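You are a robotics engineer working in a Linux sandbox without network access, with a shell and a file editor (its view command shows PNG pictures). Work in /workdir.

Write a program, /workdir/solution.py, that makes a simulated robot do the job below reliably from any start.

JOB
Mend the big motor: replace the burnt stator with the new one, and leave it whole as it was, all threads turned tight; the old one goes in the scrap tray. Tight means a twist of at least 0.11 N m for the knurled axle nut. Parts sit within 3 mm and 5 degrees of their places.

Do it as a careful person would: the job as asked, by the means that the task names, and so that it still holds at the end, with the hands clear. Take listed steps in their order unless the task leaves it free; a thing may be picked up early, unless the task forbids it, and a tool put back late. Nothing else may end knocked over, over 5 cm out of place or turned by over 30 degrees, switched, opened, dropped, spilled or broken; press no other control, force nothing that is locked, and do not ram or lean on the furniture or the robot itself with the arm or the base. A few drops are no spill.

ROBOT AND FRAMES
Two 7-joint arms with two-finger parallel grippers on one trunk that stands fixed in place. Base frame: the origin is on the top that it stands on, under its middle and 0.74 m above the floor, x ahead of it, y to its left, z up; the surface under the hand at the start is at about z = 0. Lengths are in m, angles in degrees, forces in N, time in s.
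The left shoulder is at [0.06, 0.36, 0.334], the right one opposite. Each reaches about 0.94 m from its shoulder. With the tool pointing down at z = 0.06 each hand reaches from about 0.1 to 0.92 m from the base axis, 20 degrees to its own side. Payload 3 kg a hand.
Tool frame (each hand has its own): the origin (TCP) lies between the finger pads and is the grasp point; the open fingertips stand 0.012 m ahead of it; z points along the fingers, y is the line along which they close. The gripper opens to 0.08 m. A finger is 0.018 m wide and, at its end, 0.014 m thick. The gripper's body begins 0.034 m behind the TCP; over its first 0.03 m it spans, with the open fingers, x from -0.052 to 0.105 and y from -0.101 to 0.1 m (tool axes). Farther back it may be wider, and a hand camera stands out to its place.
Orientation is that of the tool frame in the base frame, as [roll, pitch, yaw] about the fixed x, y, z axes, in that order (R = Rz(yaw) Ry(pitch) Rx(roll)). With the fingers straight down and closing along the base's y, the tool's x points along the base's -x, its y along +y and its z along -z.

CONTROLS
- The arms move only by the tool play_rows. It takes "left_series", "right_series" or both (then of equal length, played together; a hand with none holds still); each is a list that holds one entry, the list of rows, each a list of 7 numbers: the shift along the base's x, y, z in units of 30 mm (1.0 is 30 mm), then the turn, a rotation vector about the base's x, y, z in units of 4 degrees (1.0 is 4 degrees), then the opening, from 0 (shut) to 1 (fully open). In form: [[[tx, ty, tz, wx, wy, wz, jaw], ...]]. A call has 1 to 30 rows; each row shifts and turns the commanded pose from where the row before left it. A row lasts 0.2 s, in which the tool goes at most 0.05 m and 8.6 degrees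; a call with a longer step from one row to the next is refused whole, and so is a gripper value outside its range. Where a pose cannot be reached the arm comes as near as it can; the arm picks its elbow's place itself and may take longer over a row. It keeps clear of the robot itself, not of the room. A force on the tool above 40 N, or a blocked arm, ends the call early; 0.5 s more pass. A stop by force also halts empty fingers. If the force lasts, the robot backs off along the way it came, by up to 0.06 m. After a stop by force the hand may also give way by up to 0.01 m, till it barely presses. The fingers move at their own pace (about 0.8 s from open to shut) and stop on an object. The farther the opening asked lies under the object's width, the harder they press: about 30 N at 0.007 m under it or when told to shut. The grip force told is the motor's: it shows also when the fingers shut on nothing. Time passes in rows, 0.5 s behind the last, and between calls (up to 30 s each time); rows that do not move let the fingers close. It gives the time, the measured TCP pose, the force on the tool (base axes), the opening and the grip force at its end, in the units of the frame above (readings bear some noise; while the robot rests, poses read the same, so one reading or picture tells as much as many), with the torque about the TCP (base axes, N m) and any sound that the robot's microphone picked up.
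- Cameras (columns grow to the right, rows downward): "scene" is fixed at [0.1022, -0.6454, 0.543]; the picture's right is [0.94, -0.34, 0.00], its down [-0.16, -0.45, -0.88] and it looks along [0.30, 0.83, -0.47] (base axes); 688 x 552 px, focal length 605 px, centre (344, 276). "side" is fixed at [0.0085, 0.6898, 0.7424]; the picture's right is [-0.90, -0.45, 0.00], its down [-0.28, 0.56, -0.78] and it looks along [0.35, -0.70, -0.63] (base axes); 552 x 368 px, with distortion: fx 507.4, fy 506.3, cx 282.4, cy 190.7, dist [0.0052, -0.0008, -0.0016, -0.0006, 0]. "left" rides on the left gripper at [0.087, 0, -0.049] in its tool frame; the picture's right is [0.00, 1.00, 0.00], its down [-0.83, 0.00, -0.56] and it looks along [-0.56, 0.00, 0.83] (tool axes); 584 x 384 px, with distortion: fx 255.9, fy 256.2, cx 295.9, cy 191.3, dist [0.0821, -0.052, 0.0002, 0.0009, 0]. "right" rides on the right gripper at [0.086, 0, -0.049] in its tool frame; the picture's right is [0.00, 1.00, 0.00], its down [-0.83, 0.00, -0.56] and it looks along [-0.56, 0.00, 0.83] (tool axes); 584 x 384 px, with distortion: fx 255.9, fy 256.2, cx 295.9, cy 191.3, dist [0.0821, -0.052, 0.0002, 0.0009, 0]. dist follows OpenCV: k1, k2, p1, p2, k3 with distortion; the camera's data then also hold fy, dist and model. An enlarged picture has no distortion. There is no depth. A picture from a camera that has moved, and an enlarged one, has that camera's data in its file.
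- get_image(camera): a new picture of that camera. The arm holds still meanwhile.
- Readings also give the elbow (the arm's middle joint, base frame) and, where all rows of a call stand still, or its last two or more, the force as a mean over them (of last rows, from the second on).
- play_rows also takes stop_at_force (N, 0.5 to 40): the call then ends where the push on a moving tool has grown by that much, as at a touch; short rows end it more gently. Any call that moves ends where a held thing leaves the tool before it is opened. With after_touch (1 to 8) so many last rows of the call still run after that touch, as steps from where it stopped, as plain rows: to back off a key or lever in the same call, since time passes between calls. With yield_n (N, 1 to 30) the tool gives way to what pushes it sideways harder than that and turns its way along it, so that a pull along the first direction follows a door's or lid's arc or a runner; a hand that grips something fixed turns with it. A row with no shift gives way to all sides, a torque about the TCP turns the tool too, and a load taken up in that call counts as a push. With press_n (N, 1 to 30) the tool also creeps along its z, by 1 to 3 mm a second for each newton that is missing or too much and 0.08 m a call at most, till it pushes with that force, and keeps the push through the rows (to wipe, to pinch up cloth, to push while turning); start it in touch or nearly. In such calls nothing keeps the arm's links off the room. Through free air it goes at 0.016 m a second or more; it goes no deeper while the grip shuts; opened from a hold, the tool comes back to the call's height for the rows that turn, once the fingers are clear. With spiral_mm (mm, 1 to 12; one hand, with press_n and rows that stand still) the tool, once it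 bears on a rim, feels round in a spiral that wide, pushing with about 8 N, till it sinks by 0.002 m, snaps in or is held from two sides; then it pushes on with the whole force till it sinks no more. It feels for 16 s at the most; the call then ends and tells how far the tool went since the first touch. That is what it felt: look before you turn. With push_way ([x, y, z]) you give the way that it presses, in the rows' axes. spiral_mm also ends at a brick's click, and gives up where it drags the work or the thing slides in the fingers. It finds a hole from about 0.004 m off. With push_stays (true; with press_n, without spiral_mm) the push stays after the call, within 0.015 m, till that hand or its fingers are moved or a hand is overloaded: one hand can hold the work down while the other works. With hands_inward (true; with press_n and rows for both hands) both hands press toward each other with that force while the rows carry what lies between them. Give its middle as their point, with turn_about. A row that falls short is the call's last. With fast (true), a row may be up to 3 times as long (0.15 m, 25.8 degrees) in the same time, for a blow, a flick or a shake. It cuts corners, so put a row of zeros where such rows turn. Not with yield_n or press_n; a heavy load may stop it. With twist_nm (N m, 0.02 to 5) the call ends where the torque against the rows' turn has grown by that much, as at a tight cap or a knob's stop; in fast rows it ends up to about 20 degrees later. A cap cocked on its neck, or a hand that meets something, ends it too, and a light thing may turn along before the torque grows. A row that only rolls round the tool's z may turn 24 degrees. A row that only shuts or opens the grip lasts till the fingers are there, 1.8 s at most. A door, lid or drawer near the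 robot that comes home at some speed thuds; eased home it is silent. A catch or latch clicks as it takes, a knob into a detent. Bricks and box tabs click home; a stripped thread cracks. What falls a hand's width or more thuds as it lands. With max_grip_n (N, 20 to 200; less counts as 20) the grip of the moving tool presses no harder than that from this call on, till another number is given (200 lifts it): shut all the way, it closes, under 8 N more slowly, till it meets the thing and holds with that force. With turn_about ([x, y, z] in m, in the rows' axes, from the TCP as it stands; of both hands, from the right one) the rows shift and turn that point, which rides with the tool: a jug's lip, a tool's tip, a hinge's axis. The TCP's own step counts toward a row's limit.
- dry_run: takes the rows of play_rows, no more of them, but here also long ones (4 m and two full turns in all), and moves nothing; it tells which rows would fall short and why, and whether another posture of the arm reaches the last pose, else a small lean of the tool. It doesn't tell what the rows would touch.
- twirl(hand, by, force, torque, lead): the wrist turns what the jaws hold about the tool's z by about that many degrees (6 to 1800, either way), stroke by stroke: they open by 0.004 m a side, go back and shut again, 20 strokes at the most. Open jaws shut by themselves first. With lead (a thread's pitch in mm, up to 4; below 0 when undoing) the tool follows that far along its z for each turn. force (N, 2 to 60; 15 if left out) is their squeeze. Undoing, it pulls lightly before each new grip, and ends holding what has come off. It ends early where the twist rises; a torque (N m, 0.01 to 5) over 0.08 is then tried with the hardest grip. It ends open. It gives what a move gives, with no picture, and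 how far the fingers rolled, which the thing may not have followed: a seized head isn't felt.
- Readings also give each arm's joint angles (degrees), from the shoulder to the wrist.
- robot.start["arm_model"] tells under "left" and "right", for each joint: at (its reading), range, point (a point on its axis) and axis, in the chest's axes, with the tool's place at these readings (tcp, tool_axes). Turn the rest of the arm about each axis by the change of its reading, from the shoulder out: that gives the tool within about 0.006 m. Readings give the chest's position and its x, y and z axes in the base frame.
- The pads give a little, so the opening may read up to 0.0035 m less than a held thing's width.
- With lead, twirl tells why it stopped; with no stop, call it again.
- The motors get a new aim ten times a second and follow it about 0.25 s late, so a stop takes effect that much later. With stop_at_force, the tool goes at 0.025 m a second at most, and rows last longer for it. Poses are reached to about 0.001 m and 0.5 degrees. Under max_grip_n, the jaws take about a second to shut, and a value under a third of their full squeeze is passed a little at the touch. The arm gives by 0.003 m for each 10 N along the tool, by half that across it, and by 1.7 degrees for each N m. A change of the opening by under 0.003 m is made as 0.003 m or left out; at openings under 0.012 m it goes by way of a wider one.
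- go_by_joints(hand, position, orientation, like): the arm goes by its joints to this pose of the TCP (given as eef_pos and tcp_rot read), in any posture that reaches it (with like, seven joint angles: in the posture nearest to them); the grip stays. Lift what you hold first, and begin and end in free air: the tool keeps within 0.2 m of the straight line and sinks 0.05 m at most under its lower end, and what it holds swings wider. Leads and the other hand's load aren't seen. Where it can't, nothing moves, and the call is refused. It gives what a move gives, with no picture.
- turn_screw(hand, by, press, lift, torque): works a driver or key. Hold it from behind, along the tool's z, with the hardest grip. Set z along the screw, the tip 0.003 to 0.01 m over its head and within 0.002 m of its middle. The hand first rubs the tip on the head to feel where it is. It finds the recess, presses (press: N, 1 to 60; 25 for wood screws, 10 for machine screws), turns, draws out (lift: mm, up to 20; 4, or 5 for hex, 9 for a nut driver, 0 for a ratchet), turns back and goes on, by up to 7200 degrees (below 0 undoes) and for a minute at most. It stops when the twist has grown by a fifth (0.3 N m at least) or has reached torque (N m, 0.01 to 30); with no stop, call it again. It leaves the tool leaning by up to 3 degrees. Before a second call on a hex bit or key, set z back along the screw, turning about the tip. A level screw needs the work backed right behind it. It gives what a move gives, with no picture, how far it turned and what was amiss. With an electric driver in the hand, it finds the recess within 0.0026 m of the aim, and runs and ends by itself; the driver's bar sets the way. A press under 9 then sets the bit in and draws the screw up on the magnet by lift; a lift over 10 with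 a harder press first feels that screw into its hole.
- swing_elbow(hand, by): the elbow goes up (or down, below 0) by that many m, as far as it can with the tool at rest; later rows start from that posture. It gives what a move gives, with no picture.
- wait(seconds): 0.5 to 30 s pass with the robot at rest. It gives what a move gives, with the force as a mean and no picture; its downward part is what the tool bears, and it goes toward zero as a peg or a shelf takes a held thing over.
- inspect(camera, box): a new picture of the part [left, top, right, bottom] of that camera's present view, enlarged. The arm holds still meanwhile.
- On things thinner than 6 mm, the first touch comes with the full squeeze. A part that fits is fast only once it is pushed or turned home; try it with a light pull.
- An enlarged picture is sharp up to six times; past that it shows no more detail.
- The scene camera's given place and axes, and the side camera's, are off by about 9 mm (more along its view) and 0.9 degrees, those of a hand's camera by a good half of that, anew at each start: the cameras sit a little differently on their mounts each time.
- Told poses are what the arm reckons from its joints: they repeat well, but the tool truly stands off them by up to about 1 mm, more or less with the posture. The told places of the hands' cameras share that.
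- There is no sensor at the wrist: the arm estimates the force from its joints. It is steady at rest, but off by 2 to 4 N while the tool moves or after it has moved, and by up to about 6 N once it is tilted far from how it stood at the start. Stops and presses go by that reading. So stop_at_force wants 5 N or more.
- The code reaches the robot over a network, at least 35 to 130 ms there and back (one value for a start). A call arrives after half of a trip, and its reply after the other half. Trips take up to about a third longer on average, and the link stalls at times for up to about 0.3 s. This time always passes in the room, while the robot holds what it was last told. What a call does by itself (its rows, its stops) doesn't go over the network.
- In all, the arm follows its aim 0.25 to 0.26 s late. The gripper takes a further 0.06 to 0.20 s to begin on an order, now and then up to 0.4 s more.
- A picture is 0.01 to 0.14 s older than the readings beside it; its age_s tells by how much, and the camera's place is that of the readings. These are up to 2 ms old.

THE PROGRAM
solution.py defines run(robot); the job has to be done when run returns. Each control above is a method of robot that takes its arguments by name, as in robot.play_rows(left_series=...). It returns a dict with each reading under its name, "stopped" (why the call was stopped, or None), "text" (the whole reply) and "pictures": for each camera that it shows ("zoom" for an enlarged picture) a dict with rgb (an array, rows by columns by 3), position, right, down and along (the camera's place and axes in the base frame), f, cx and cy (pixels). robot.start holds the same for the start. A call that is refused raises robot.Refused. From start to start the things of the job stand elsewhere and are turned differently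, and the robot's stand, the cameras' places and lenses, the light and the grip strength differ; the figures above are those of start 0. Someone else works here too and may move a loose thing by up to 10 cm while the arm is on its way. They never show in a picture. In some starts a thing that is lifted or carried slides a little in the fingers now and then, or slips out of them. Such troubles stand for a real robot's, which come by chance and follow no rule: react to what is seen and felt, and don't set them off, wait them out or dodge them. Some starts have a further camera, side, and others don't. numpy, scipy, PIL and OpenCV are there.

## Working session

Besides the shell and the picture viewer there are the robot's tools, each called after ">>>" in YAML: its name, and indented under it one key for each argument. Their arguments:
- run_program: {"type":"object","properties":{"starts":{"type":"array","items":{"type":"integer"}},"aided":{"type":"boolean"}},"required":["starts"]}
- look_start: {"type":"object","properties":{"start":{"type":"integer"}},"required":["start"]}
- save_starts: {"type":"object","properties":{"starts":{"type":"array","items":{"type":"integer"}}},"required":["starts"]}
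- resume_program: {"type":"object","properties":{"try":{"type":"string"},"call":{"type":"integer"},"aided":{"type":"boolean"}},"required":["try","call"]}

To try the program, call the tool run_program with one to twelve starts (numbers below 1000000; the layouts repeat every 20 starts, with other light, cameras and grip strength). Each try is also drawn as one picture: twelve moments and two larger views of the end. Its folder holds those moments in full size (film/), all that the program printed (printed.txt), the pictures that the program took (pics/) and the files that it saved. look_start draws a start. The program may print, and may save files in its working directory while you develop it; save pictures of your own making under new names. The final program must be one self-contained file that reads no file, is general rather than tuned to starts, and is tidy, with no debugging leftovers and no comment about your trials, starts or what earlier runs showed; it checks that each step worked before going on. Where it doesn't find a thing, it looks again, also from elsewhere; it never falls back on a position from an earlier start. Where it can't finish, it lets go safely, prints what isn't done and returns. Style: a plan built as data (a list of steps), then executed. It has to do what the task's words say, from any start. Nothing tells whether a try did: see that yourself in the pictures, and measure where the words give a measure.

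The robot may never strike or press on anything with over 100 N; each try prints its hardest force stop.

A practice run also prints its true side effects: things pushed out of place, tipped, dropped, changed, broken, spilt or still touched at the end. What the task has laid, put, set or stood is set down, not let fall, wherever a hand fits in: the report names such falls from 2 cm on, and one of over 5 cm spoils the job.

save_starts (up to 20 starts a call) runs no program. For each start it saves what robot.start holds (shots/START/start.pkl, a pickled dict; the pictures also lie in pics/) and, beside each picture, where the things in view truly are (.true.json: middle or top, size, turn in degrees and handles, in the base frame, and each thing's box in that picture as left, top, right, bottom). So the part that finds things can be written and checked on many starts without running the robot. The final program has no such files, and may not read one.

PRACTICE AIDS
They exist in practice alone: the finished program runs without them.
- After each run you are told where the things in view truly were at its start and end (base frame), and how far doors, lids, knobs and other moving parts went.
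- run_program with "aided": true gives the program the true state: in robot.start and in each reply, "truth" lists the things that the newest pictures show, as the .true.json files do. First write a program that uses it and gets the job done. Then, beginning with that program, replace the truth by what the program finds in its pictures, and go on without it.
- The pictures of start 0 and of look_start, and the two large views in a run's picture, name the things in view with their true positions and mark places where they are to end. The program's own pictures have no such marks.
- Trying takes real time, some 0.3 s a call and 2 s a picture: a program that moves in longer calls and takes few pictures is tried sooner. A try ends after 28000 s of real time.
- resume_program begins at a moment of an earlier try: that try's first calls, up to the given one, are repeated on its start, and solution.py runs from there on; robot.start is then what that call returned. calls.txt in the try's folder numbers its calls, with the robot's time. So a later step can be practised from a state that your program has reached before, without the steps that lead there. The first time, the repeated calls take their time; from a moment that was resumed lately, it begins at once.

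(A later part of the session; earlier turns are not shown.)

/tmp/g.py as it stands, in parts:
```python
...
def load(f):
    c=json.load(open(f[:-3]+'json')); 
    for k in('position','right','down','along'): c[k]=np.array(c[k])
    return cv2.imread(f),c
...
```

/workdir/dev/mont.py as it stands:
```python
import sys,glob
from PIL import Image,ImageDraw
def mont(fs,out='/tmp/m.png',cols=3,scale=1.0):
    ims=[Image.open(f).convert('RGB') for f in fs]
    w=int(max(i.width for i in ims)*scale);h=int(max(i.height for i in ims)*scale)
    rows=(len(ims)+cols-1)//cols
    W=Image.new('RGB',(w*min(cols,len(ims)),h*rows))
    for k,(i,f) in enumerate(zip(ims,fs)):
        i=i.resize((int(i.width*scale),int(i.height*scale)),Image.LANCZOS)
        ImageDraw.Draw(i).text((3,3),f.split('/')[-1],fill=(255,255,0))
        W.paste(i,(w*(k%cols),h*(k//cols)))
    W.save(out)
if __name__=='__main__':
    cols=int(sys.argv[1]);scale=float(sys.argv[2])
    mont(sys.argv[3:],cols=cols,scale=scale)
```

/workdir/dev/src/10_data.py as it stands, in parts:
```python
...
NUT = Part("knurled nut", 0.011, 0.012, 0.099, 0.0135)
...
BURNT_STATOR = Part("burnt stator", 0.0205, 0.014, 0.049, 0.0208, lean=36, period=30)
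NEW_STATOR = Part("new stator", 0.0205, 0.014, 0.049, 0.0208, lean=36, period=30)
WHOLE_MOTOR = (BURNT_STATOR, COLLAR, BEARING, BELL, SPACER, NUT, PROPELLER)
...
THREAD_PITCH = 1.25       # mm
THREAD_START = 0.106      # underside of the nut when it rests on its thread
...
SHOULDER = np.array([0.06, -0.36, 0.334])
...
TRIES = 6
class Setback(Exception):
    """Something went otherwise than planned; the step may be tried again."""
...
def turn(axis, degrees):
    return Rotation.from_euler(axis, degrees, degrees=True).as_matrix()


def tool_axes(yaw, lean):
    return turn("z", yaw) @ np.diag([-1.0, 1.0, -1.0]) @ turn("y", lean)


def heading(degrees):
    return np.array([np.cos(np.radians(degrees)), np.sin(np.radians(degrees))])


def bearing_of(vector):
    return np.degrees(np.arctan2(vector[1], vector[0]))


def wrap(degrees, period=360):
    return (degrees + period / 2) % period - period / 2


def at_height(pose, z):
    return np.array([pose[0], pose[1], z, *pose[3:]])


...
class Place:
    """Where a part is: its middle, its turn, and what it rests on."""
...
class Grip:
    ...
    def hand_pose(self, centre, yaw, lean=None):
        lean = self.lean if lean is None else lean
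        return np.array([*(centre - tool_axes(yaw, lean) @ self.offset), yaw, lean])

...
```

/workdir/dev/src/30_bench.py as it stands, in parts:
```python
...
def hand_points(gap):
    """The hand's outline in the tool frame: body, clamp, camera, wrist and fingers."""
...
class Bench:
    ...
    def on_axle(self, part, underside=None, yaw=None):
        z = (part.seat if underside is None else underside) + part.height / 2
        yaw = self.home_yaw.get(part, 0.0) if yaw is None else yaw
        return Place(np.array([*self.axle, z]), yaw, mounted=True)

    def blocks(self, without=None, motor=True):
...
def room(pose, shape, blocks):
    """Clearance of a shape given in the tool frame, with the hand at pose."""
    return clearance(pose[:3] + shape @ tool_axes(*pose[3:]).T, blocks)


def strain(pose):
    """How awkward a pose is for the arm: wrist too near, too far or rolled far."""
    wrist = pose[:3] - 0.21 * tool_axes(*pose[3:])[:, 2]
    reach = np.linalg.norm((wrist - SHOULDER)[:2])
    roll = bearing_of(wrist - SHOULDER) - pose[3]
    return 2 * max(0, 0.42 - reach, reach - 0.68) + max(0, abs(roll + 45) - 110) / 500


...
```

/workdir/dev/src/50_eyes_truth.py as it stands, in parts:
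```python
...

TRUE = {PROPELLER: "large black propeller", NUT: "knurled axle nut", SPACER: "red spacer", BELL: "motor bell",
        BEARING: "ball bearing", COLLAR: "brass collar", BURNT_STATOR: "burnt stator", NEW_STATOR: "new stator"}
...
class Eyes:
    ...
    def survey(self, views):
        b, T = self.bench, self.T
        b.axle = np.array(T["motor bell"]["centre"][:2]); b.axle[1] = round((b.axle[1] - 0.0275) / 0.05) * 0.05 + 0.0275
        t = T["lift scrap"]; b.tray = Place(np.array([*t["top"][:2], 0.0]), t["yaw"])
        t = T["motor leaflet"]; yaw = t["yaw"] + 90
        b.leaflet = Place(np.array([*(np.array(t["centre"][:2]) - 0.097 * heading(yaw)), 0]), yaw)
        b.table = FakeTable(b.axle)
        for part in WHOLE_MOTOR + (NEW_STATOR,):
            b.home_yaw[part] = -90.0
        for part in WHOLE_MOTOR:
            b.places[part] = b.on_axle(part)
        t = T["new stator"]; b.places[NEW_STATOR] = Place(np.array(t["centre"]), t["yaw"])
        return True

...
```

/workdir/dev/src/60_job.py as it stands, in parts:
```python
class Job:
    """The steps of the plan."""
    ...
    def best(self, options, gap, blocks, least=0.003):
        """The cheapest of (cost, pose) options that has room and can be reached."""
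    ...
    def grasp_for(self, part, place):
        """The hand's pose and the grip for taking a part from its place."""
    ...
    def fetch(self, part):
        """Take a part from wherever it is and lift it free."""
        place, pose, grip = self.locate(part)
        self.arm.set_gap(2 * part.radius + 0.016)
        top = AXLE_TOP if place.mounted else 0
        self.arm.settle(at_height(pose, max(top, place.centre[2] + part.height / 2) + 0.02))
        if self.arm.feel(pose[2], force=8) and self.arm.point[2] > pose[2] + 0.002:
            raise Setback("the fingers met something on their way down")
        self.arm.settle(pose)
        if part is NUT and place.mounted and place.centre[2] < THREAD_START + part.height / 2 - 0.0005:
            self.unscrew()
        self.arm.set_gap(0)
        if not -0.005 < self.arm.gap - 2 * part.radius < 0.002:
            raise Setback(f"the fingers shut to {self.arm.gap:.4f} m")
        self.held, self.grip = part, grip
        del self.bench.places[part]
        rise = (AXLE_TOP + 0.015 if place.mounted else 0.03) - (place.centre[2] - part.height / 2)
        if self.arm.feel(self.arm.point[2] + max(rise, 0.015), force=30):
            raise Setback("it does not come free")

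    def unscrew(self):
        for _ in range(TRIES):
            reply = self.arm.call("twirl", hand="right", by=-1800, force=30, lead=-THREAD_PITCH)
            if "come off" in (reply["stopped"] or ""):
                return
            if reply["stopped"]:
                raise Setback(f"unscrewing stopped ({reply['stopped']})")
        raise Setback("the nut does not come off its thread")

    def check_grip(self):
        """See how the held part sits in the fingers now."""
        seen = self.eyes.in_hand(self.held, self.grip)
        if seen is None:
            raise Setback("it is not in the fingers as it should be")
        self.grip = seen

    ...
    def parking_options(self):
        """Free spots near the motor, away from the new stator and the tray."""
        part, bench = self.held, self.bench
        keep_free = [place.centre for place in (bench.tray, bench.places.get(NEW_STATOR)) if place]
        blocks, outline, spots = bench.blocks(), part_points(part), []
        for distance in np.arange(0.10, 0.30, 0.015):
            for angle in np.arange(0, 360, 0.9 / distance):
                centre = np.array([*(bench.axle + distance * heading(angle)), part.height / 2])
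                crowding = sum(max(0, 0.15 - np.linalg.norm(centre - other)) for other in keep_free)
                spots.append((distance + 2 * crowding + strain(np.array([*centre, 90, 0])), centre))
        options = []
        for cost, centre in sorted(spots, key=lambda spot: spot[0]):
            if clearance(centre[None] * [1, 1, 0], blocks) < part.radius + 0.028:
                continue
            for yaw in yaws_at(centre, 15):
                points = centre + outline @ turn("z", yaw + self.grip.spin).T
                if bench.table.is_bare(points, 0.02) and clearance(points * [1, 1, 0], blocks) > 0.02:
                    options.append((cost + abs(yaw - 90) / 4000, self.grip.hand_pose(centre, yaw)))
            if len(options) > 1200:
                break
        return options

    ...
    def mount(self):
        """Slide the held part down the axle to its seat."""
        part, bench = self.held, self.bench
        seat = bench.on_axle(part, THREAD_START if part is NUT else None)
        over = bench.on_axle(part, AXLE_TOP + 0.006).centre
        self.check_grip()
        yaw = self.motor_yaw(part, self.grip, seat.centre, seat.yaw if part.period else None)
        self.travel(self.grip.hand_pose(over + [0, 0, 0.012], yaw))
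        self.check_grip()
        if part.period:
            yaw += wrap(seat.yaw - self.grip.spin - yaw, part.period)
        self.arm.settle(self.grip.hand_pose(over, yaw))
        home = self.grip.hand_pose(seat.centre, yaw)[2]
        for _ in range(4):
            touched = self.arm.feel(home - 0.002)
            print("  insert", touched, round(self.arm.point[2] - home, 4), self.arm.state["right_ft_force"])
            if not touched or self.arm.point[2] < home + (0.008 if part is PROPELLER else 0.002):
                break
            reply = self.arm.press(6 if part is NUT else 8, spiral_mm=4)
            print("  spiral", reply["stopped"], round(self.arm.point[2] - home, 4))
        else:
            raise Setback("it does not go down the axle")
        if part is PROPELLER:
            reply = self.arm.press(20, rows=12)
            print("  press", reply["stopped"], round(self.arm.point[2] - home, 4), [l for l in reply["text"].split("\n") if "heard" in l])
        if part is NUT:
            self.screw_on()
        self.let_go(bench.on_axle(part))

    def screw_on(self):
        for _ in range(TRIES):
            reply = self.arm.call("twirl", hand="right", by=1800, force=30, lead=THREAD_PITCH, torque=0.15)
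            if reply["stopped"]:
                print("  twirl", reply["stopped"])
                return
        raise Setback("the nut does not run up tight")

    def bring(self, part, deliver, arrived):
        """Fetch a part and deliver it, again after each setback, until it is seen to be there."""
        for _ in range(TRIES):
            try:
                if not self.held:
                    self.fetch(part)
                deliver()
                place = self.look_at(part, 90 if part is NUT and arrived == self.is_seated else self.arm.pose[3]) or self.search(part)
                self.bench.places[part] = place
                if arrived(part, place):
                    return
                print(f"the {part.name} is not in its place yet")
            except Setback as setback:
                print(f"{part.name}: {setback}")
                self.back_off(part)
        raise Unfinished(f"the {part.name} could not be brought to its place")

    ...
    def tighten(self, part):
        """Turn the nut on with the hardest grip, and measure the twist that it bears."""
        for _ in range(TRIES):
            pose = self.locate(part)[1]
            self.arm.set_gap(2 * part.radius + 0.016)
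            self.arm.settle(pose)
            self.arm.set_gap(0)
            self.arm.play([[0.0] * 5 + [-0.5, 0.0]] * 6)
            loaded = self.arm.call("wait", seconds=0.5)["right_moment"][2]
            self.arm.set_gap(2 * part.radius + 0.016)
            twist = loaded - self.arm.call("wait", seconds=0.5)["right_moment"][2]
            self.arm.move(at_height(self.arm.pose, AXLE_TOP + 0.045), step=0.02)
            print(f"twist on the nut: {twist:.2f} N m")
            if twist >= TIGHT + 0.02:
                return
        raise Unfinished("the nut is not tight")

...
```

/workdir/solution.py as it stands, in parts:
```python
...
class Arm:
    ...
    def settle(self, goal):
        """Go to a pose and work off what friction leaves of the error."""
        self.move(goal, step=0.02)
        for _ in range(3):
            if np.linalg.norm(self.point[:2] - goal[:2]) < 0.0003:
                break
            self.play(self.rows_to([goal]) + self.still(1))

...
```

View /workdir/runs/017_start7/film.png

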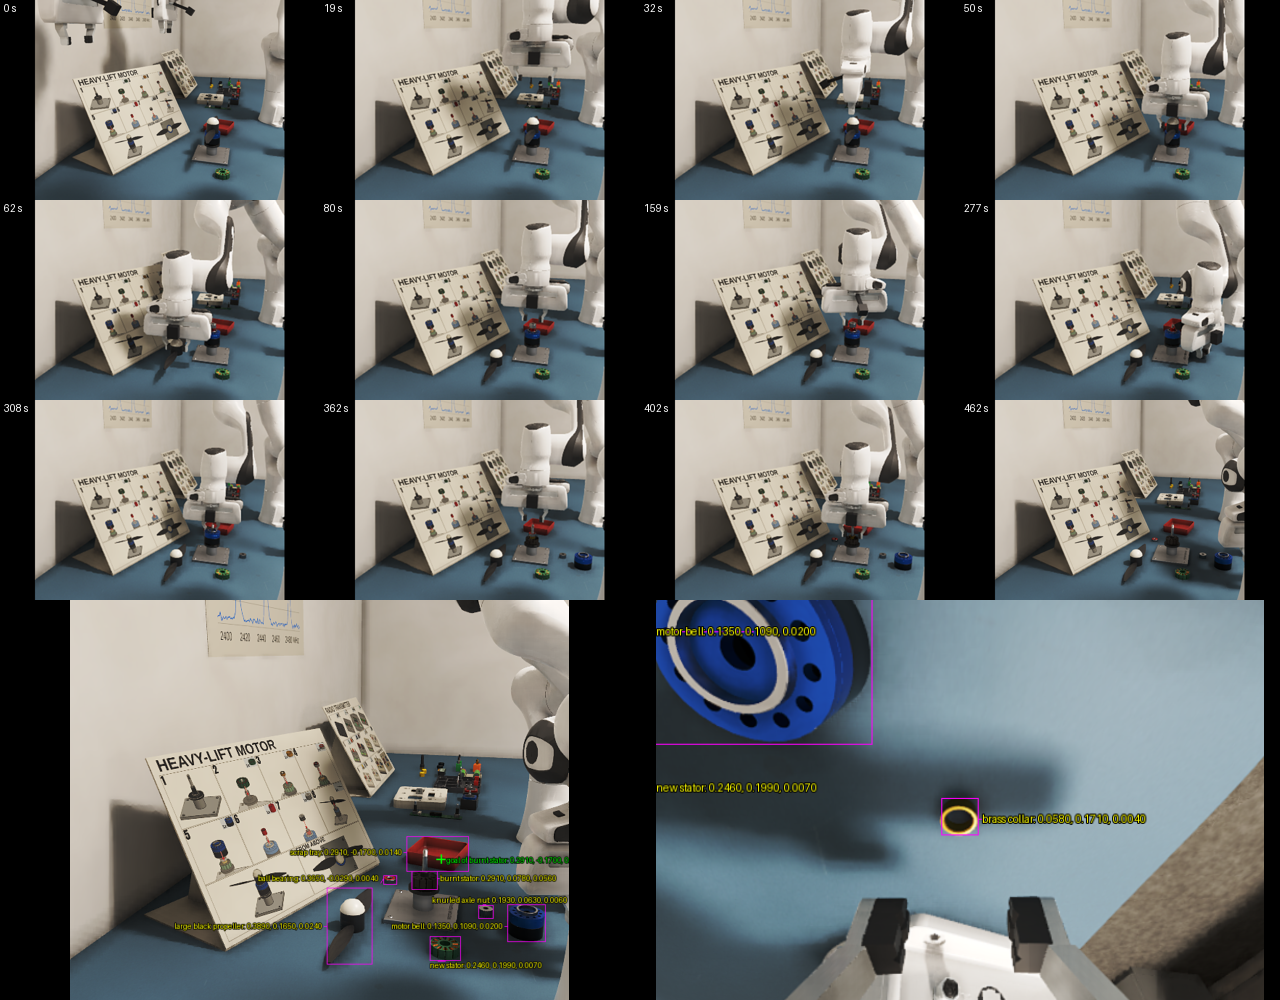

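```bash
cd /workdir; sed -n '76,193p' runs/017_start7/trace.txt | grep -v "settle<fetch<bring\|set_gap" | cut -c1-230 | sed 's/play_rows play<//' | tr -s ' '
```

```text
 76 dry_run 
 77 t= 272.4 move<travel<set_down p=[0.1921, 0.0628, 0.1577] r=[-180.0, -0.2, -29.5] F=[1.0, 1.1, -0.6] Mz=-0.03 gap=0.0205 g=35.4 q=[-3, 1, 75, 148, -3, 31, -75] 
 78 t= 274.0 move<travel<set_down p=[0.1921, 0.0625, 0.0541] r=[-179.7, 0.0, -30.0] F=[-0.4, -1.8, 0.0] Mz=0.02 gap=0.0205 g=35.1 q=[24, 25, 40, 144, -46, 22, -43] 
 79 inspect 
 80 t= 275.6 move<set_down<park p=[0.192, 0.063, 0.0312] r=[179.9, 0.3, -30.0] F=[1.6, -1.0, 1.5] Mz=0.03 gap=0.0205 g=35.8 q=[27, 29, 35, 142, -51, 21, -40] 
 81 t= 277.2 feel<set_down<park p=[0.1922, 0.0627, 0.0187] r=[179.9, 0.3, -30.0] F=[0.2, -3.8, 7.5] Mz=0.04 gap=0.0205 g=36.2 q=[29, 31, 33, 141, -53, 20, -38] stopped in row 4 (right hand): th
 84 t= 281.3 move<let_go<set_down p=[0.1924, 0.063, 0.0638] r=[179.9, 0.3, -30.1] F=[0.8, -0.8, -1.7] Mz=-0.02 gap=0.0374 g=0.0 q=[21, 24, 43, 144, -43, 23, -46] 
 85 t= 282.6 move<travel<look_at p=[0.1921, 0.0627, 0.0703] r=[179.9, 0.3, -30.0] F=[0.3, 0.2, -2.1] Mz=-0.05 gap=0.0374 g=0.1 q=[20, 23, 45, 145, -41, 24, -47] 
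 86 inspect 
 87 dry_run 
 88 t= 284.5 move<travel<look_at p=[0.1923, 0.0631, 0.1478] r=[179.9, 0.4, -30.1] F=[0.7, -0.1, -2.0] Mz=-0.08 gap=0.0374 g=0.1 q=[-2, 7, 73, 148, -12, 30, -68] 
 89 t= 287.1 move<travel<look_at p=[0.2906, 0.0771, 0.1489] r=[179.9, -0.2, -90.4] F=[-0.3, 0.6, -0.6] Mz=0.13 gap=0.0374 g=0.0 q=[11, 13, 49, 137, -18, 34, -14] 
 90 inspect 
 93 t= 290.5 move<settle<fetch p=[0.2912, 0.0781, 0.1313] r=[-179.6, 0.0, -89.8] F=[1.4, 0.0, 1.1] Mz=0.05 gap=0.0314 g=0.1 q=[13, 16, 46, 137, -23, 32, -11] 
 97 t= 295.7 feel<fetch<bring p=[0.2915, 0.0777, 0.1034] r=[-179.8, 0.3, -90.0] F=[-0.1, -0.3, 1.7] Mz=0.06 gap=0.0314 g=0.0 q=[17, 21, 42, 137, -29, 29, -7] 
 103 t= 303.9 feel<fetch<bring p=[0.2908, 0.0774, 0.1435] r=[179.8, -0.2, -90.0] F=[0.9, 0.4, -2.4] Mz=-0.03 gap=0.0147 g=35.8 q=[11, 14, 48, 137, -19, 34, -13] 
 104 inspect 
 105 dry_run 
 106 t= 306.7 move<travel<set_down p=[0.3067, -0.0213, 0.144] r=[179.9, 0.0, -90.4] F=[1.2, 0.2, -2.1] Mz=0.02 gap=0.0147 g=36.3 q=[0, -1, 53, 152, 2, 28, -37] 
 107 t= 308.4 move<travel<set_down p=[0.307, -0.021, 0.0529] r=[-179.7, 0.3, -89.9] F=[-0.2, -0.6, 0.4] Mz=0.02 gap=0.0147 g=35.6 q=[14, 20, 32, 149, -39, 16, -7] 
 108 inspect 
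 109 t= 309.9 move<set_down<park p=[0.3062, -0.0216, 0.0312] r=[179.9, -0.3, -89.9] F=[0.8, 0.3, 0.5] Mz=0.09 gap=0.0147 g=36.3 q=[18, 23, 27, 147, -43, 15, -3] 
 110 t= 311.6 feel<set_down<park p=[0.3072, -0.0212, 0.0186] r=[179.9, -0.3, -89.9] F=[0.6, -0.1, -0.4] Mz=0.07 gap=0.0147 g=35.7 q=[20, 26, 24, 146, -46, 14, -1] stopped in row 4 (right hand): 
 113 t= 315.4 move<let_go<set_down p=[0.3062, -0.0216, 0.0635] r=[179.9, -0.3, -89.9] F=[0.3, 1.0, -0.3] Mz=-0.01 gap=0.0317 g=0.1 q=[11, 18, 35, 149, -34, 18, -11] 
 114 t= 316.6 move<travel<look_at p=[0.3063, -0.0217, 0.0697] r=[180.0, -0.3, -89.9] F=[0.0, 0.4, -1.6] Mz=-0.07 gap=0.0317 g=0.1 q=[10, 16, 37, 150, -32, 19, -12] 
 115 inspect 
 116 dry_run 
 117 t= 318.5 move<travel<look_at p=[0.3066, -0.0214, 0.1412] r=[179.9, -0.3, -89.9] F=[-0.1, 1.0, -1.4] Mz=0.01 gap=0.0317 g=0.0 q=[-1, 0, 55, 152, 1, 27, -36] 
 118 t= 320.1 move<travel<look_at p=[0.2903, 0.0772, 0.1409] r=[-179.7, 0.0, -90.0] F=[1.4, -1.8, -1.2] Mz=0.11 gap=0.0317 g=0.1 q=[10, 15, 50, 138, -22, 33, -11] 
 119 inspect 
 122 t= 323.8 move<settle<fetch p=[0.291, 0.0784, 0.1312] r=[179.9, -0.1, -90.0] F=[0.3, -0.1, -0.2] Mz=0.16 gap=0.0659 g=0.1 q=[11, 17, 48, 137, -24, 33, -10] 
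 126 t= 329.9 feel<fetch<bring p=[0.2911, 0.0782, 0.0838] r=[-179.9, 0.4, -90.0] F=[0.7, -0.7, 1.0] Mz=0.16 gap=0.0659 g=0.1 q=[18, 24, 39, 136, -34, 28, -3] 
 132 t= 340.3 feel<fetch<bring p=[0.2916, 0.0776, 0.1601] r=[179.9, -0.2, -90.0] F=[0.0, -0.1, -1.9] Mz=-0.06 gap=0.0493 g=35.9 q=[6, 12, 54, 137, -17, 36, -15] 
 133 inspect 
 134 dry_run 
 135 t= 343.6 move<travel<set_down p=[0.1339, 0.1087, 0.1602] r=[-179.9, 0.1, -89.8] F=[2.3, 0.4, -0.9] Mz=0.02 gap=0.0493 g=35.6 q=[18, 9, 60, 142, -14, 34, 1] 
 136 t= 345.2 move<travel<set_down p=[0.1341, 0.1089, 0.0688] r=[-179.9, 0.1, -89.8] F=[0.8, 0.4, 0.8] Mz=0.03 gap=0.0493 g=35.8 q=[35, 25, 40, 139, -39, 26, 18] 
 137 inspect 
 138 t= 346.8 move<set_down<park p=[0.1339, 0.1088, 0.0456] r=[-179.9, 0.0, -90.3] F=[-0.4, 1.4, -0.2] Mz=0.09 gap=0.0493 g=35.6 q=[38, 28, 35, 138, -43, 24, 22] 
 139 t= 348.5 feel<set_down<park p=[0.134, 0.1097, 0.0341] r=[-180.0, 0.0, -90.3] F=[0.7, -0.7, 0.7] Mz=0.03 gap=0.0493 g=35.9 q=[40, 30, 33, 137, -45, 23, 24] stopped in row 4 (right hand): the
 142 t= 352.4 move<let_go<set_down p=[0.1339, 0.1089, 0.0789] r=[180.0, 0.1, -90.4] F=[0.3, -0.1, -1.0] Mz=0.05 gap=0.0666 g=0.1 q=[33, 23, 42, 139, -36, 26, 17] 
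 143 inspect 
 144 dry_run 
 145 t= 354.2 move<travel<look_at p=[0.1338, 0.1084, 0.1412] r=[180.0, 0.1, -90.4] F=[2.4, -0.2, -1.4] Mz=-0.11 gap=0.0666 g=0.0 q=[23, 13, 55, 141, -20, 32, 6] 
 146 t= 356.2 move<travel<look_at p=[0.2912, 0.0783, 0.1413] r=[179.7, 0.1, -89.7] F=[-0.9, 0.4, 0.2] Mz=0.01 gap=0.0666 g=0.0 q=[10, 15, 49, 137, -21, 34, -13] 
 147 inspect 
 150 t= 359.6 move<settle<fetch p=[0.2911, 0.0771, 0.1307] r=[180.0, -0.5, -90.2] F=[0.6, 0.4, 1.7] Mz=0.13 gap=0.0403 g=0.1 q=[12, 17, 47, 137, -23, 33, -10] 
 154 t= 365.8 feel<fetch<bring p=[0.2912, 0.0773, 0.085] r=[179.8, 0.1, -90.2] F=[0.2, 0.2, 0.9] Mz=-0.04 gap=0.0403 g=0.0 q=[17, 24, 40, 136, -33, 28, -3] 
 157 t= 371.7 feel<fetch<bring p=[0.2909, 0.0771, 0.1398] r=[179.8, 0.1, -90.2] F=[1.2, -1.5, -2.7] Mz=-0.01 gap=0.0221 g=35.9 q=[10, 15, 50, 137, -21, 33, -12] 
 158 inspect 
 159 dry_run 
 160 t= 376.4 move<travel<set_down p=[0.3656, -0.0299, 0.1403] r=[-179.8, -0.2, -179.9] F=[0.9, 0.7, -0.6] Mz=-0.04 gap=0.0221 g=36.0 q=[9, 5, 36, 146, -6, 29, 51] 
 161 t= 378.0 move<travel<set_down p=[0.3646, -0.0289, 0.0475] r=[179.8, 0.0, -179.8] F=[0.5, -1.0, 0.4] Mz=0.0 gap=0.0221 g=35.6 q=[19, 21, 22, 144, -28, 17, 67] 
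 162 inspect 
 163 t= 379.9 move<set_down<park p=[0.3647, -0.0296, 0.0266] r=[-179.7, 0.1, 179.7] F=[0.3, -0.6, 1.3] Mz=0.07 gap=0.0221 g=35.7 q=[21, 25, 19, 142, -33, 15, 72] 
 164 t= 381.6 feel<set_down<park p=[0.3644, -0.0297, 0.0136] r=[-179.7, 0.1, 179.7] F=[1.6, -0.8, 1.4] Mz=0.01 gap=0.0221 g=35.7 q=[23, 27, 17, 141, -35, 14, 74] stopped in row 4 (right hand): t
 167 t= 385.3 move<let_go<set_down p=[0.3644, -0.0303, 0.0587] r=[179.8, -0.1, 179.7] F=[-0.7, -0.8, -0.8] Mz=-0.07 gap=0.0403 g=0.1 q=[16, 20, 26, 145, -27, 18, 67] 
 168 t= 386.5 move<travel<look_at p=[0.3651, -0.0298, 0.07] r=[179.8, -0.1, 179.7] F=[1.4, -0.2, -1.5] Mz=-0.06 gap=0.0403 g=0.0 q=[14, 18, 28, 145, -24, 20, 65] 
 169 inspect 
 170 dry_run 
 171 t= 388.5 move<travel<look_at p=[0.3644, -0.0298, 0.1413] r=[-179.8, 0.1, 179.7] F=[2.7, 0.0, -1.5] Mz=-0.04 gap=0.0403 g=0.1 q=[8, 4, 38, 147, -6, 29, 52] 
 172 t= 391.9 move<travel<look_at p=[0.2919, 0.0771, 0.1409] r=[-179.7, -0.3, -89.7] F=[3.7, -1.0, -0.5] Mz=-0.02 gap=0.0403 g=0.0 q=[9, 16, 50, 137, -23, 34, -11] 
 173 inspect 
 176 t= 395.3 move<settle<fetch p=[0.2904, 0.0778, 0.1311] r=[179.6, 0.0, -89.8] F=[1.0, 0.7, 2.3] Mz=0.09 gap=0.0362 g=0.2 q=[10, 17, 49, 137, -24, 33, -10] 
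 180 t= 401.9 feel<fetch<bring p=[0.2911, 0.0777, 0.0762] r=[-179.8, -0.3, -90.3] F=[0.1, -0.6, 1.3] Mz=0.06 gap=0.0362 g=0.2 q=[18, 25, 39, 135, -36, 28, -1] 
 183 t= 407.8 feel<fetch<bring p=[0.2907, 0.077, 0.1379] r=[-179.8, -0.3, -90.3] F=[2.1, 0.6, -1.4] Mz=-0.11 gap=0.0182 g=36.0 q=[10, 16, 49, 137, -23, 34, -11] 
 184 inspect 
 185 dry_run row 3, 4, 5 (row 3: the arm would meet the other arm; short by 0.04 m and 0.0 degrees; another posture of the arm reaches the last pose)
 186 dry_run row 3, 4, 5 (row 3: the arm would meet the other arm; short by 0.013 m and 1.0 degrees; another posture of the arm reaches the last pose)
 187 dry_run row 3, 4, 5 (row 3: the arm would meet the other arm; short by 0.047 m and 0.0 degrees; another posture of the arm reaches the last pose)
 188 dry_run row 3, 4, 5 (row 3: the arm would meet the other arm; short by 0.047 m and 3.0 degrees; another posture of the arm reaches the last pose)
 189 dry_run row 3, 4, 5 (row 3: the arm would meet the other arm; short by 0.015 m and 1.0 degrees; another posture of the arm reaches the last pose)
 190 dry_run 
 191 t= 412.4 move<travel<set_down p=[0.0381, 0.1548, 0.1378] r=[179.6, 0.2, -59.8] F=[2.0, -0.7, -0.8] Mz=-0.02 gap=0.0182 g=35.7 q=[34, 24, 56, 132, -32, 38, -5] 
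 192 t= 414.0 move<travel<set_down p=[0.0381, 0.1552, 0.0496] r=[-179.9, 0.1, -59.9] F=[0.4, 0.1, 0.1] Mz=0.07 gap=0.0182 g=36.2 q=[43, 36, 44, 129, -50, 32, 7] 
 193 inspect 
```

```bash
cd /workdir/dev/src
cat > 20_arm.py <<'EOF'


class Arm:
    """The right arm: straight moves, moves that feel for a touch, and the fingers."""

    def __init__(self, robot):
        self.robot = robot
        self.state = robot.start
        self.jaw = 1.0
        self.aim_point, self.aim_axes = self.point, self.axes

    @property
    def point(self):
        return np.array(self.state["right_eef_pos"])

    @property
    def axes(self):
        return turn("xyz", self.state["right_tcp_rot"])

    @property
    def gap(self):
        return self.state["right_finger_gap"]

    @property
    def pose(self):
        """The pose that the arm is aiming at."""
        axes = self.aim_axes
        yaw = bearing_of([axes[1, 1], -axes[0, 1]])
        by_joints = bearing_of(self.point - SHOULDER) - self.state["right_joint angles"][6]
        lean = bearing_of([-axes[2, 2], axes[2, 0]])
        return np.array([*self.aim_point, by_joints + wrap(yaw - by_joints), lean])

    def call(self, control, **arguments):
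        reply = getattr(self.robot, control)(**arguments)
        if "right_eef_pos" in reply:
            self.state = reply
        if "left the tool" in (reply["stopped"] or ""):
            self.take_aim()
            raise Setback("it slipped out of the fingers")
        return reply

    def take_aim(self, share=1.0):
        """Draw the aim that rows start from toward the measured pose."""
        swing = Rotation.from_matrix(self.axes @ self.aim_axes.T).as_rotvec()
        self.aim_axes = Rotation.from_rotvec(share * swing).as_matrix() @ self.aim_axes
        self.aim_point = self.aim_point + share * (self.point - self.aim_point)

    def rows_to(self, poses):
        rows, point, axes = [], self.aim_point, self.aim_axes
        for pose in poses:
            next_axes = tool_axes(*pose[3:])
            swing = Rotation.from_matrix(next_axes @ axes.T).as_rotvec(degrees=True)
            rows.append([float(v) for v in (*(pose[:3] - point) / 0.03, *swing / 4, self.jaw)])
            point, axes = pose[:3], next_axes
        return rows

    def play(self, poses, **options):
        """Go through the poses; tell why the arm stopped, if it did."""
        for first in range(0, len(poses), 30):
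            part = poses[first:first + 30]
            reply = self.call("play_rows", right_series=[self.rows_to(part)], **options)
            self.aim_point, self.aim_axes = part[-1][:3], tool_axes(*part[-1][3:])
            if reply["stopped"]:
                return reply["stopped"]
        return None

    def move(self, goal, step=0.035):
        """Go straight through free air, starting and ending gently."""
        start = self.pose
        span = goal - start
        if np.abs(span / [0.0004, 0.0004, 0.001, 0.5, 0.5]).max() < 1:
            return
        count = int(np.ceil(max(np.linalg.norm(span[:3]) / step, np.linalg.norm(span[3:]) / 7.5))) + 2
        rise = np.arange(1, count + 1)
        pace = np.minimum(3, np.minimum(rise, rise[::-1]))
        stopped = self.play(start + np.outer(np.cumsum(pace) / pace.sum(), span))
        if stopped or np.linalg.norm(self.point - goal[:3]) > 0.006:
            self.take_aim()
            raise Setback(f"the arm did not get there ({stopped or 'it fell short'})")
        self.take_aim(0.25)

    def feel(self, z, force=6):
        """Go straight up or down to z; tell whether a touch ended the move."""
        start = self.pose
        count = int(abs(z - start[2]) / 0.004) + 1
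        if not self.play(np.linspace(start, at_height(start, z), count + 1)[1:], stop_at_force=force):
            return False
        self.aim_point = np.array([*start[:2], self.point[2]])
        return True

    def stand(self, count, **options):
        return self.call("play_rows", right_series=[[[0.0] * 6 + [self.jaw]] * count], **options)

    def press(self, force, rows=5, **options):
        reply = self.stand(rows, press_n=force, push_way=[0, 0, -1], **options)
        self.take_aim()
        return reply

    def twirl(self, by, **options):
        reply = self.call("twirl", hand="right", by=by, force=30, lead=float(np.sign(by)) * THREAD_PITCH, **options)
        self.take_aim()
        self.jaw = 0.0 if "still held" in (reply["stopped"] or "") else self.gap / 0.08
        return reply

    def set_gap(self, gap):
        jaw = float(min(1.0, gap / 0.08))
        if jaw != self.jaw or not jaw:
            self.jaw = jaw
            self.stand(3)

    def reaches(self, poses):
        """Whether the arm can go through these poses, one after another."""
        way, last = [], self.pose
        for pose in poses:
            count = int(max(np.linalg.norm(pose[:3] - last[:3]) / 0.15, abs(pose[3] - last[3]) / 45)) + 1
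            way += list(np.linspace(last, pose, count + 1)[1:])
            last = pose
        reply = self.call("dry_run", right_series=[self.rows_to(way)])
        return "right hand would fall short" not in reply
EOF
python3 - <<'EOF'
import re
s=open('30_bench.py').read()
s=s.replace('''    """How awkward a pose is for the arm: wrist too near, too far or rolled far."""''','''    """How awkward a pose is: wrist too near, too far, rolled far, or back by the trunk."""''')
s=s.replace('''    return 2 * max(0, 0.42 - reach, reach - 0.68) + max(0, abs(roll + 45) - 110) / 500''','''    by_trunk = max(0, 0.15 - wrist[0]) + max(0, 0.25 - np.hypot(wrist[0] - SHOULDER[0], wrist[1] + SHOULDER[1]))
    return max(0, 0.36 - reach) + 2 * max(0, reach - 0.68) + max(0, abs(roll + 45) - 110) / 500 + 2 * by_trunk''')
open('30_bench.py','w').write(s)
s=open('60_job.py').read()
s=s.replace("self.arm.settle(at_height(pose, max(top, place.centre[2] + part.height / 2) + 0.02))","self.arm.move(at_height(pose, max(top, place.centre[2] + part.height / 2) + 0.02), step=0.02)")
s=s.replace("        self.arm.settle(pose)\n        if part is NUT","        if part is NUT")
s=s.replace("self.arm.settle(self.grip.hand_pose(over, yaw))","self.arm.move(self.grip.hand_pose(over, yaw), step=0.02)")
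s=s.replace("            self.arm.settle(pose)\n","            self.arm.move(pose, step=0.01)\n")
s=s.replace("self.arm.play([[0.0] * 5 + [-0.5, 0.0]] * 6)","self.arm.play(np.linspace(pose, pose - [0, 0, 0, 12, 0], 7)[1:])")
a=s.index("    def unscrew(self):"); b=s.index("    def check_grip")
s=s[:a]+'''    def run_thread(self, way, **options):
        """Twirl the nut down (way 1) or up (way -1) its thread; tell why that ended."""
        pose = self.arm.pose
        for _ in range(TRIES):
            reply = self.arm.twirl(1800 * way, **options)
            print("  twirl", reply["stopped"], reply["fingers rolled"], self.arm.point)
            if reply["stopped"]:
                return reply["stopped"]
            travel = abs(reply["fingers rolled"]) / 360 * THREAD_PITCH / 1000
            pose[2] = np.clip(pose[2] - way * travel, NUT.seat + NUT.hold, THREAD_START + NUT.hold)
            self.arm.move(np.array([*pose[:3], self.arm.pose[3], 0]), step=0.01)
        return "no end of the thread was felt"

    def unscrew(self):
        outcome = self.run_thread(-1)
        if "come off" not in outcome:
            raise Setback(f"it is still on its thread ({outcome})")

'''+s[b:]
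a=s.index("    def screw_on(self):"); b=s.index("    def bring(")
s=s[:a]+s[b:]
s=s.replace("            self.screw_on()\n","            self.run_thread(1, torque=0.15)\n")
s=s.replace('''        keep_free = [place.centre for place in (bench.tray, bench.places.get(NEW_STATOR)) if place]
''','''        keep_free = [place.centre for place in (bench.tray, bench.places.get(NEW_STATOR)) if place]
        distance_kept = 0.15 if part.height > 0.02 else 0.08
''')
s=s.replace("max(0, 0.15 - np.linalg.norm(centre - other))","max(0, distance_kept - np.linalg.norm(centre - other))")
s=s.replace("spots.append((distance + 2 * crowding + strain(np.array([*centre, 90, 0])), centre))","spots.append((distance + 1.5 * crowding, centre))")
s=s.replace("for cost, centre in sorted(spots, key=lambda spot: spot[0]):","for cost, centre in sorted(spots, key=lambda spot: spot[0] + strain(np.array([*spot[1], 90, 0]))):")
open('60_job.py','w').write(s)
EOF
cat > /workdir/dev/build.sh <<'EOF'
#!/bin/bash
# build.sh truth|dev|final [extra files]
cd /workdir/dev/src; m=$1; shift
case $m in
 truth) cat 10_data.py 20_arm.py 30_bench.py 50_eyes_truth.py 60_job.py "$@" 90_probe.py;;
 dev) cat 10_data.py 20_arm.py 30_bench.py 40_vision.py 50_eyes.py 60_job.py "$@" 90_probe.py;;
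 final) cat 10_data.py 20_arm.py 30_bench.py 40_vision.py 50_eyes.py 60_job.py;;
esac > /workdir/solution.py
cd /workdir; python3 -c "import solution"
EOF
chmod +x /workdir/dev/build.sh; /workdir/dev/build.sh truth
cat > /workdir/dev/plan_test.py <<'EOF'
import sys,pickle,json,glob,time
sys.path.insert(0,'/workdir')
from solution import *
import solution as S
tiles=[]
for s in range(20):
    st=pickle.load(open(f'/workdir/shots/{s}/start.pkl','rb'))
    T={}
    for f in glob.glob(f'/workdir/shots/{s}/pics/*.true.json'):
        for t in json.load(open(f))['things']: T[t['name']]=t
    class R: start=st
    job=Job(R); b=job.bench
    b.axle = np.array(T["motor bell"]["centre"][:2])
    t = T["lift scrap"]; b.tray = Place(np.array([*t["top"][:2], 0.0]), t["yaw"])
    t = T["motor leaflet"]; yaw = t["yaw"] + 90
    b.leaflet = Place(np.array([*(np.array(t["centre"][:2]) - 0.097 * heading(yaw)), 0]), yaw)
    class FT:
        far_edge=b.axle[0]+0.42
        def is_bare(s, points, margin): return points[:, 0].min() > b.axle[0] - 0.3
    b.table=FT()
    for part in WHOLE_MOTOR + (NEW_STATOR,): b.home_yaw[part] = -90.0
    for part in WHOLE_MOTOR: b.places[part] = b.on_axle(part)
    t = T["new stator"]; b.places[NEW_STATOR] = Place(np.array(t["centre"]), t["yaw"])
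    job.arm.reaches=lambda poses: True
    job.way_to=lambda g:[g]
    img=np.full((400,330,3),255,np.uint8)
    px=lambda p:(int(p[0]*500)+40,int(230-p[1]*500))
    t0=time.time(); info=[]
    for part in WHOLE_MOTOR[:0:-1]:
        pose,grip=job.grasp_for(part,b.places[part]); job.held,job.grip=part,grip; del b.places[part]
        pose=job.best(job.parking_options(),2*part.radius+0.016,b.blocks(),0.008)
        c=pose[:3]+tool_axes(*pose[3:])@grip.offset
        b.places[part]=Place(c,pose[3]+grip.spin); job.held=None
        cv2.line(img,px(c),px(c[:2]-0.03*heading(pose[3])),(0,0,255),1)
        cv2.putText(img,part.name.split()[-1][:3],px(c),0,0.35,(0,0,0))
    pose,grip=job.grasp_for(BURNT_STATOR,b.places[BURNT_STATOR]); info.append(('motor',pose[3],round(strain(pose),3)))
    pose,grip=job.grasp_for(NEW_STATOR,b.places[NEW_STATOR]); info.append(('stator',pose[3],round(strain(pose),3),round(room(pose,hand_points(0.057),b.blocks(NEW_STATOR)),3)))
    cv2.line(img,px(pose),px(pose[:2]-0.05*heading(pose[3])),(0,160,0),2)
    for x,y,yaw,hx,hy,r,top,sl in b.blocks():
        pts=np.array([[hx,hy],[-hx,hy],[-hx,-hy],[hx,-hy]])@turn('z',yaw)[:2,:2].T+[x,y]
        if hx or hy: cv2.polylines(img,[np.array([px(p) for p in pts])],True,(80,80,80))
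        else: cv2.circle(img,px((x,y)),int(r*500),(200,0,0))
    cv2.putText(img,str(s),(5,15),0,0.5,(0,0,0)); tiles.append(img)
    print(s,round(time.time()-t0,1),info)
cv2.imwrite('/tmp/m.png',np.vstack([np.hstack(tiles[i:i+5]) for i in range(0,20,5)]))
EOF
cd /workdir; python3 dev/plan_test.py
```

```text
0 13.3 [('motor', np.float64(20.0), 0.0), ('stator', np.float64(-20.0), np.float64(0.005), np.float64(0.011))]
1 12.5 [('motor', np.float64(90.0), 0.0), ('stator', np.float64(0.0), 0.0, np.float64(0.019))]
2 12.3 [('motor', np.float64(220.0), 0.0), ('stator', np.float64(190.0), 0.0, np.float64(0.012))]
3 11.1 [('motor', np.float64(70.0), 0.0), ('stator', np.float64(60.0), 0.0, np.float64(0.011))]
4 10.9 [('motor', np.float64(20.0), 0.0), ('stator', np.float64(190.0), 0.0, np.float64(0.016))]
5 10.3 [('motor', np.float64(30.0), np.float64(0.017)), ('stator', np.float64(40.0), 0.0, np.float64(0.009))]Traceback (most recent call last):
  File "/workdir/dev/plan_test.py", line 37, in <module>
    pose,grip=job.grasp_for(NEW_STATOR,b.places[NEW_STATOR]); info.append(('stator',pose[3],round(strain(pose),3),round(room(pose,hand_points(0.057),b.blocks(NEW_STATOR)),3)))
              ~~~~~~~~~~~~~^^^^^^^^^^^^^^^^^^^^^^^^^^^^^^^^^
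  File "/workdir/solution.py", line 571, in grasp_for
    raise Unfinished(f"the hand cannot get at the {part.name}")
solution.Unfinished: the hand cannot get at the new stator
```

View /tmp/m.png

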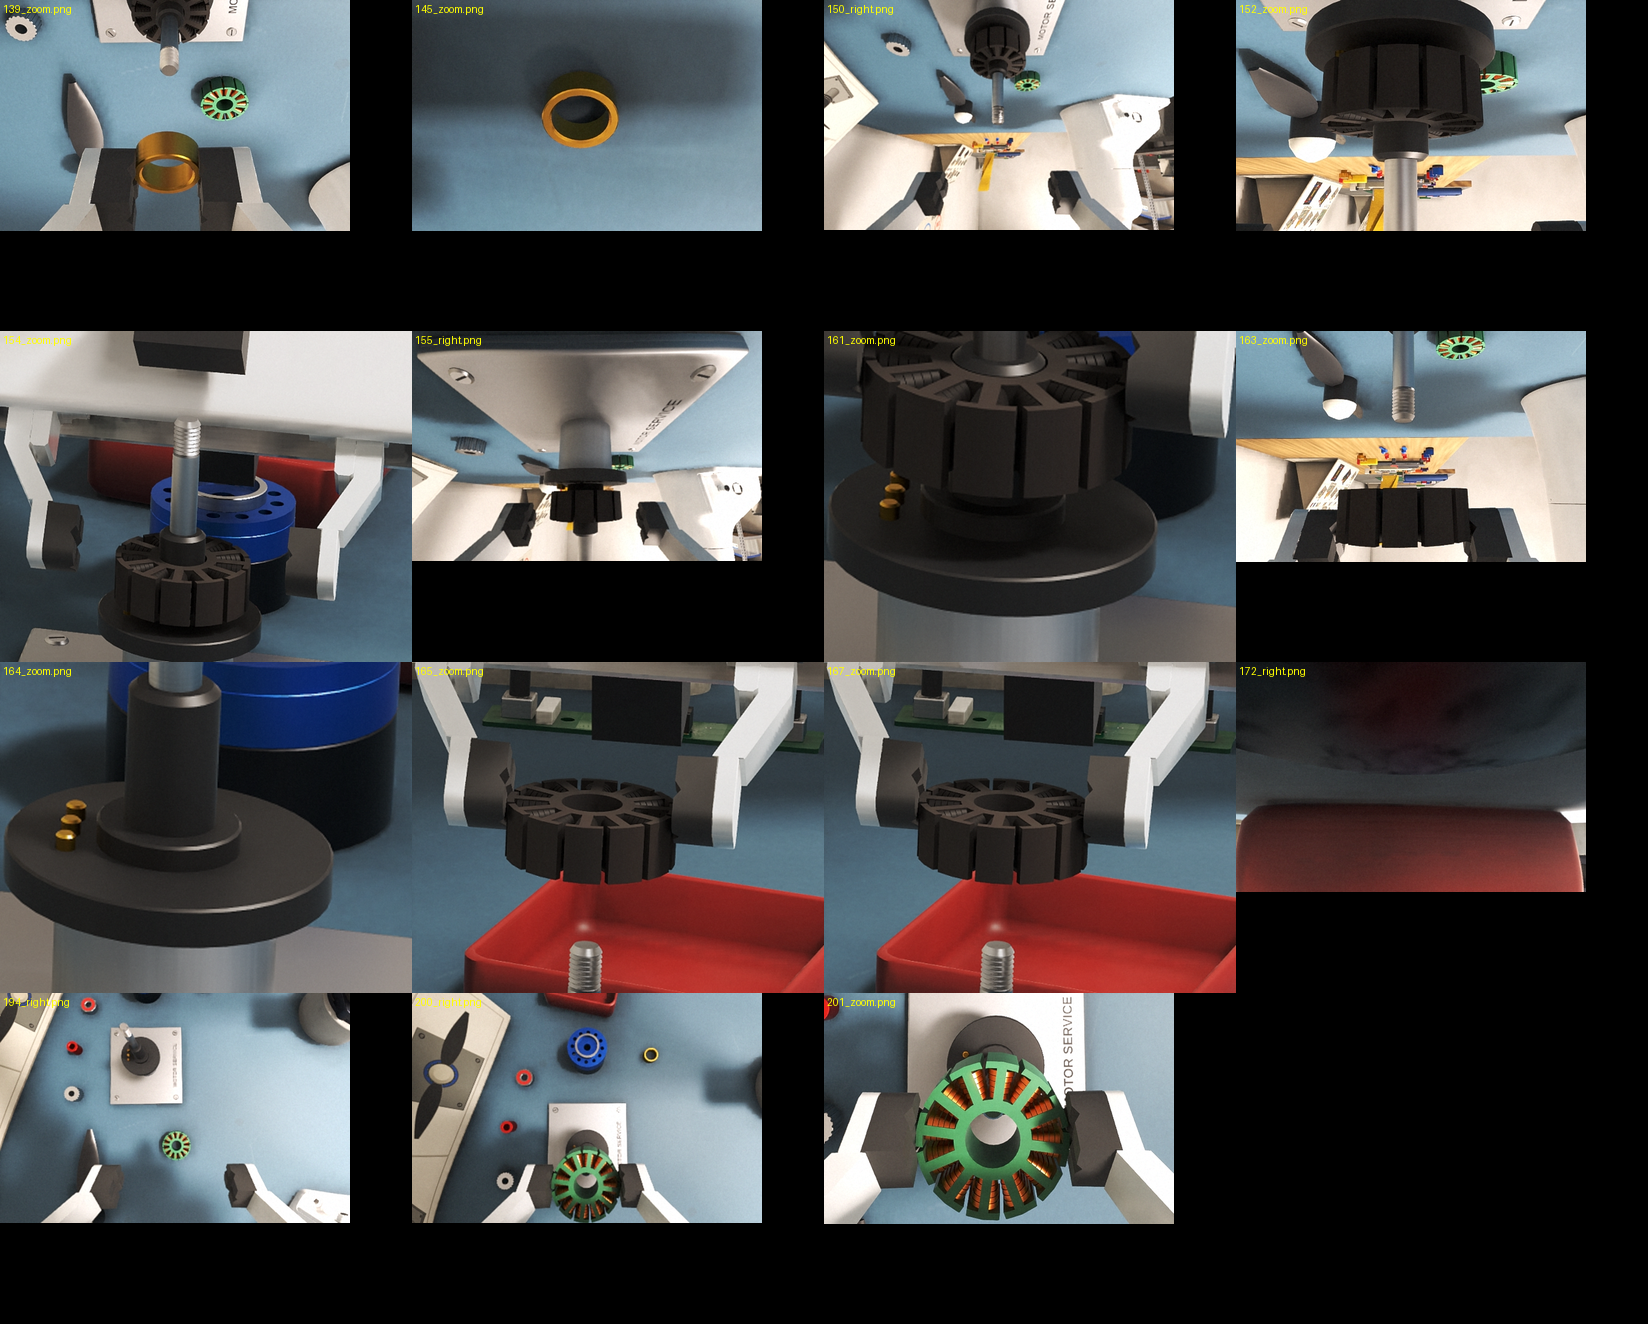

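```bash
cd /workdir; python3 dev/mont.py 3 0.8 shots/6/pics/000_scene.png shots/6/pics/000_side.png shots/11/pics/000_scene.png shots/11/pics/000_side.png shots/15/pics/000_scene.png shots/15/pics/000_side.png
```

```text
(no output)
```

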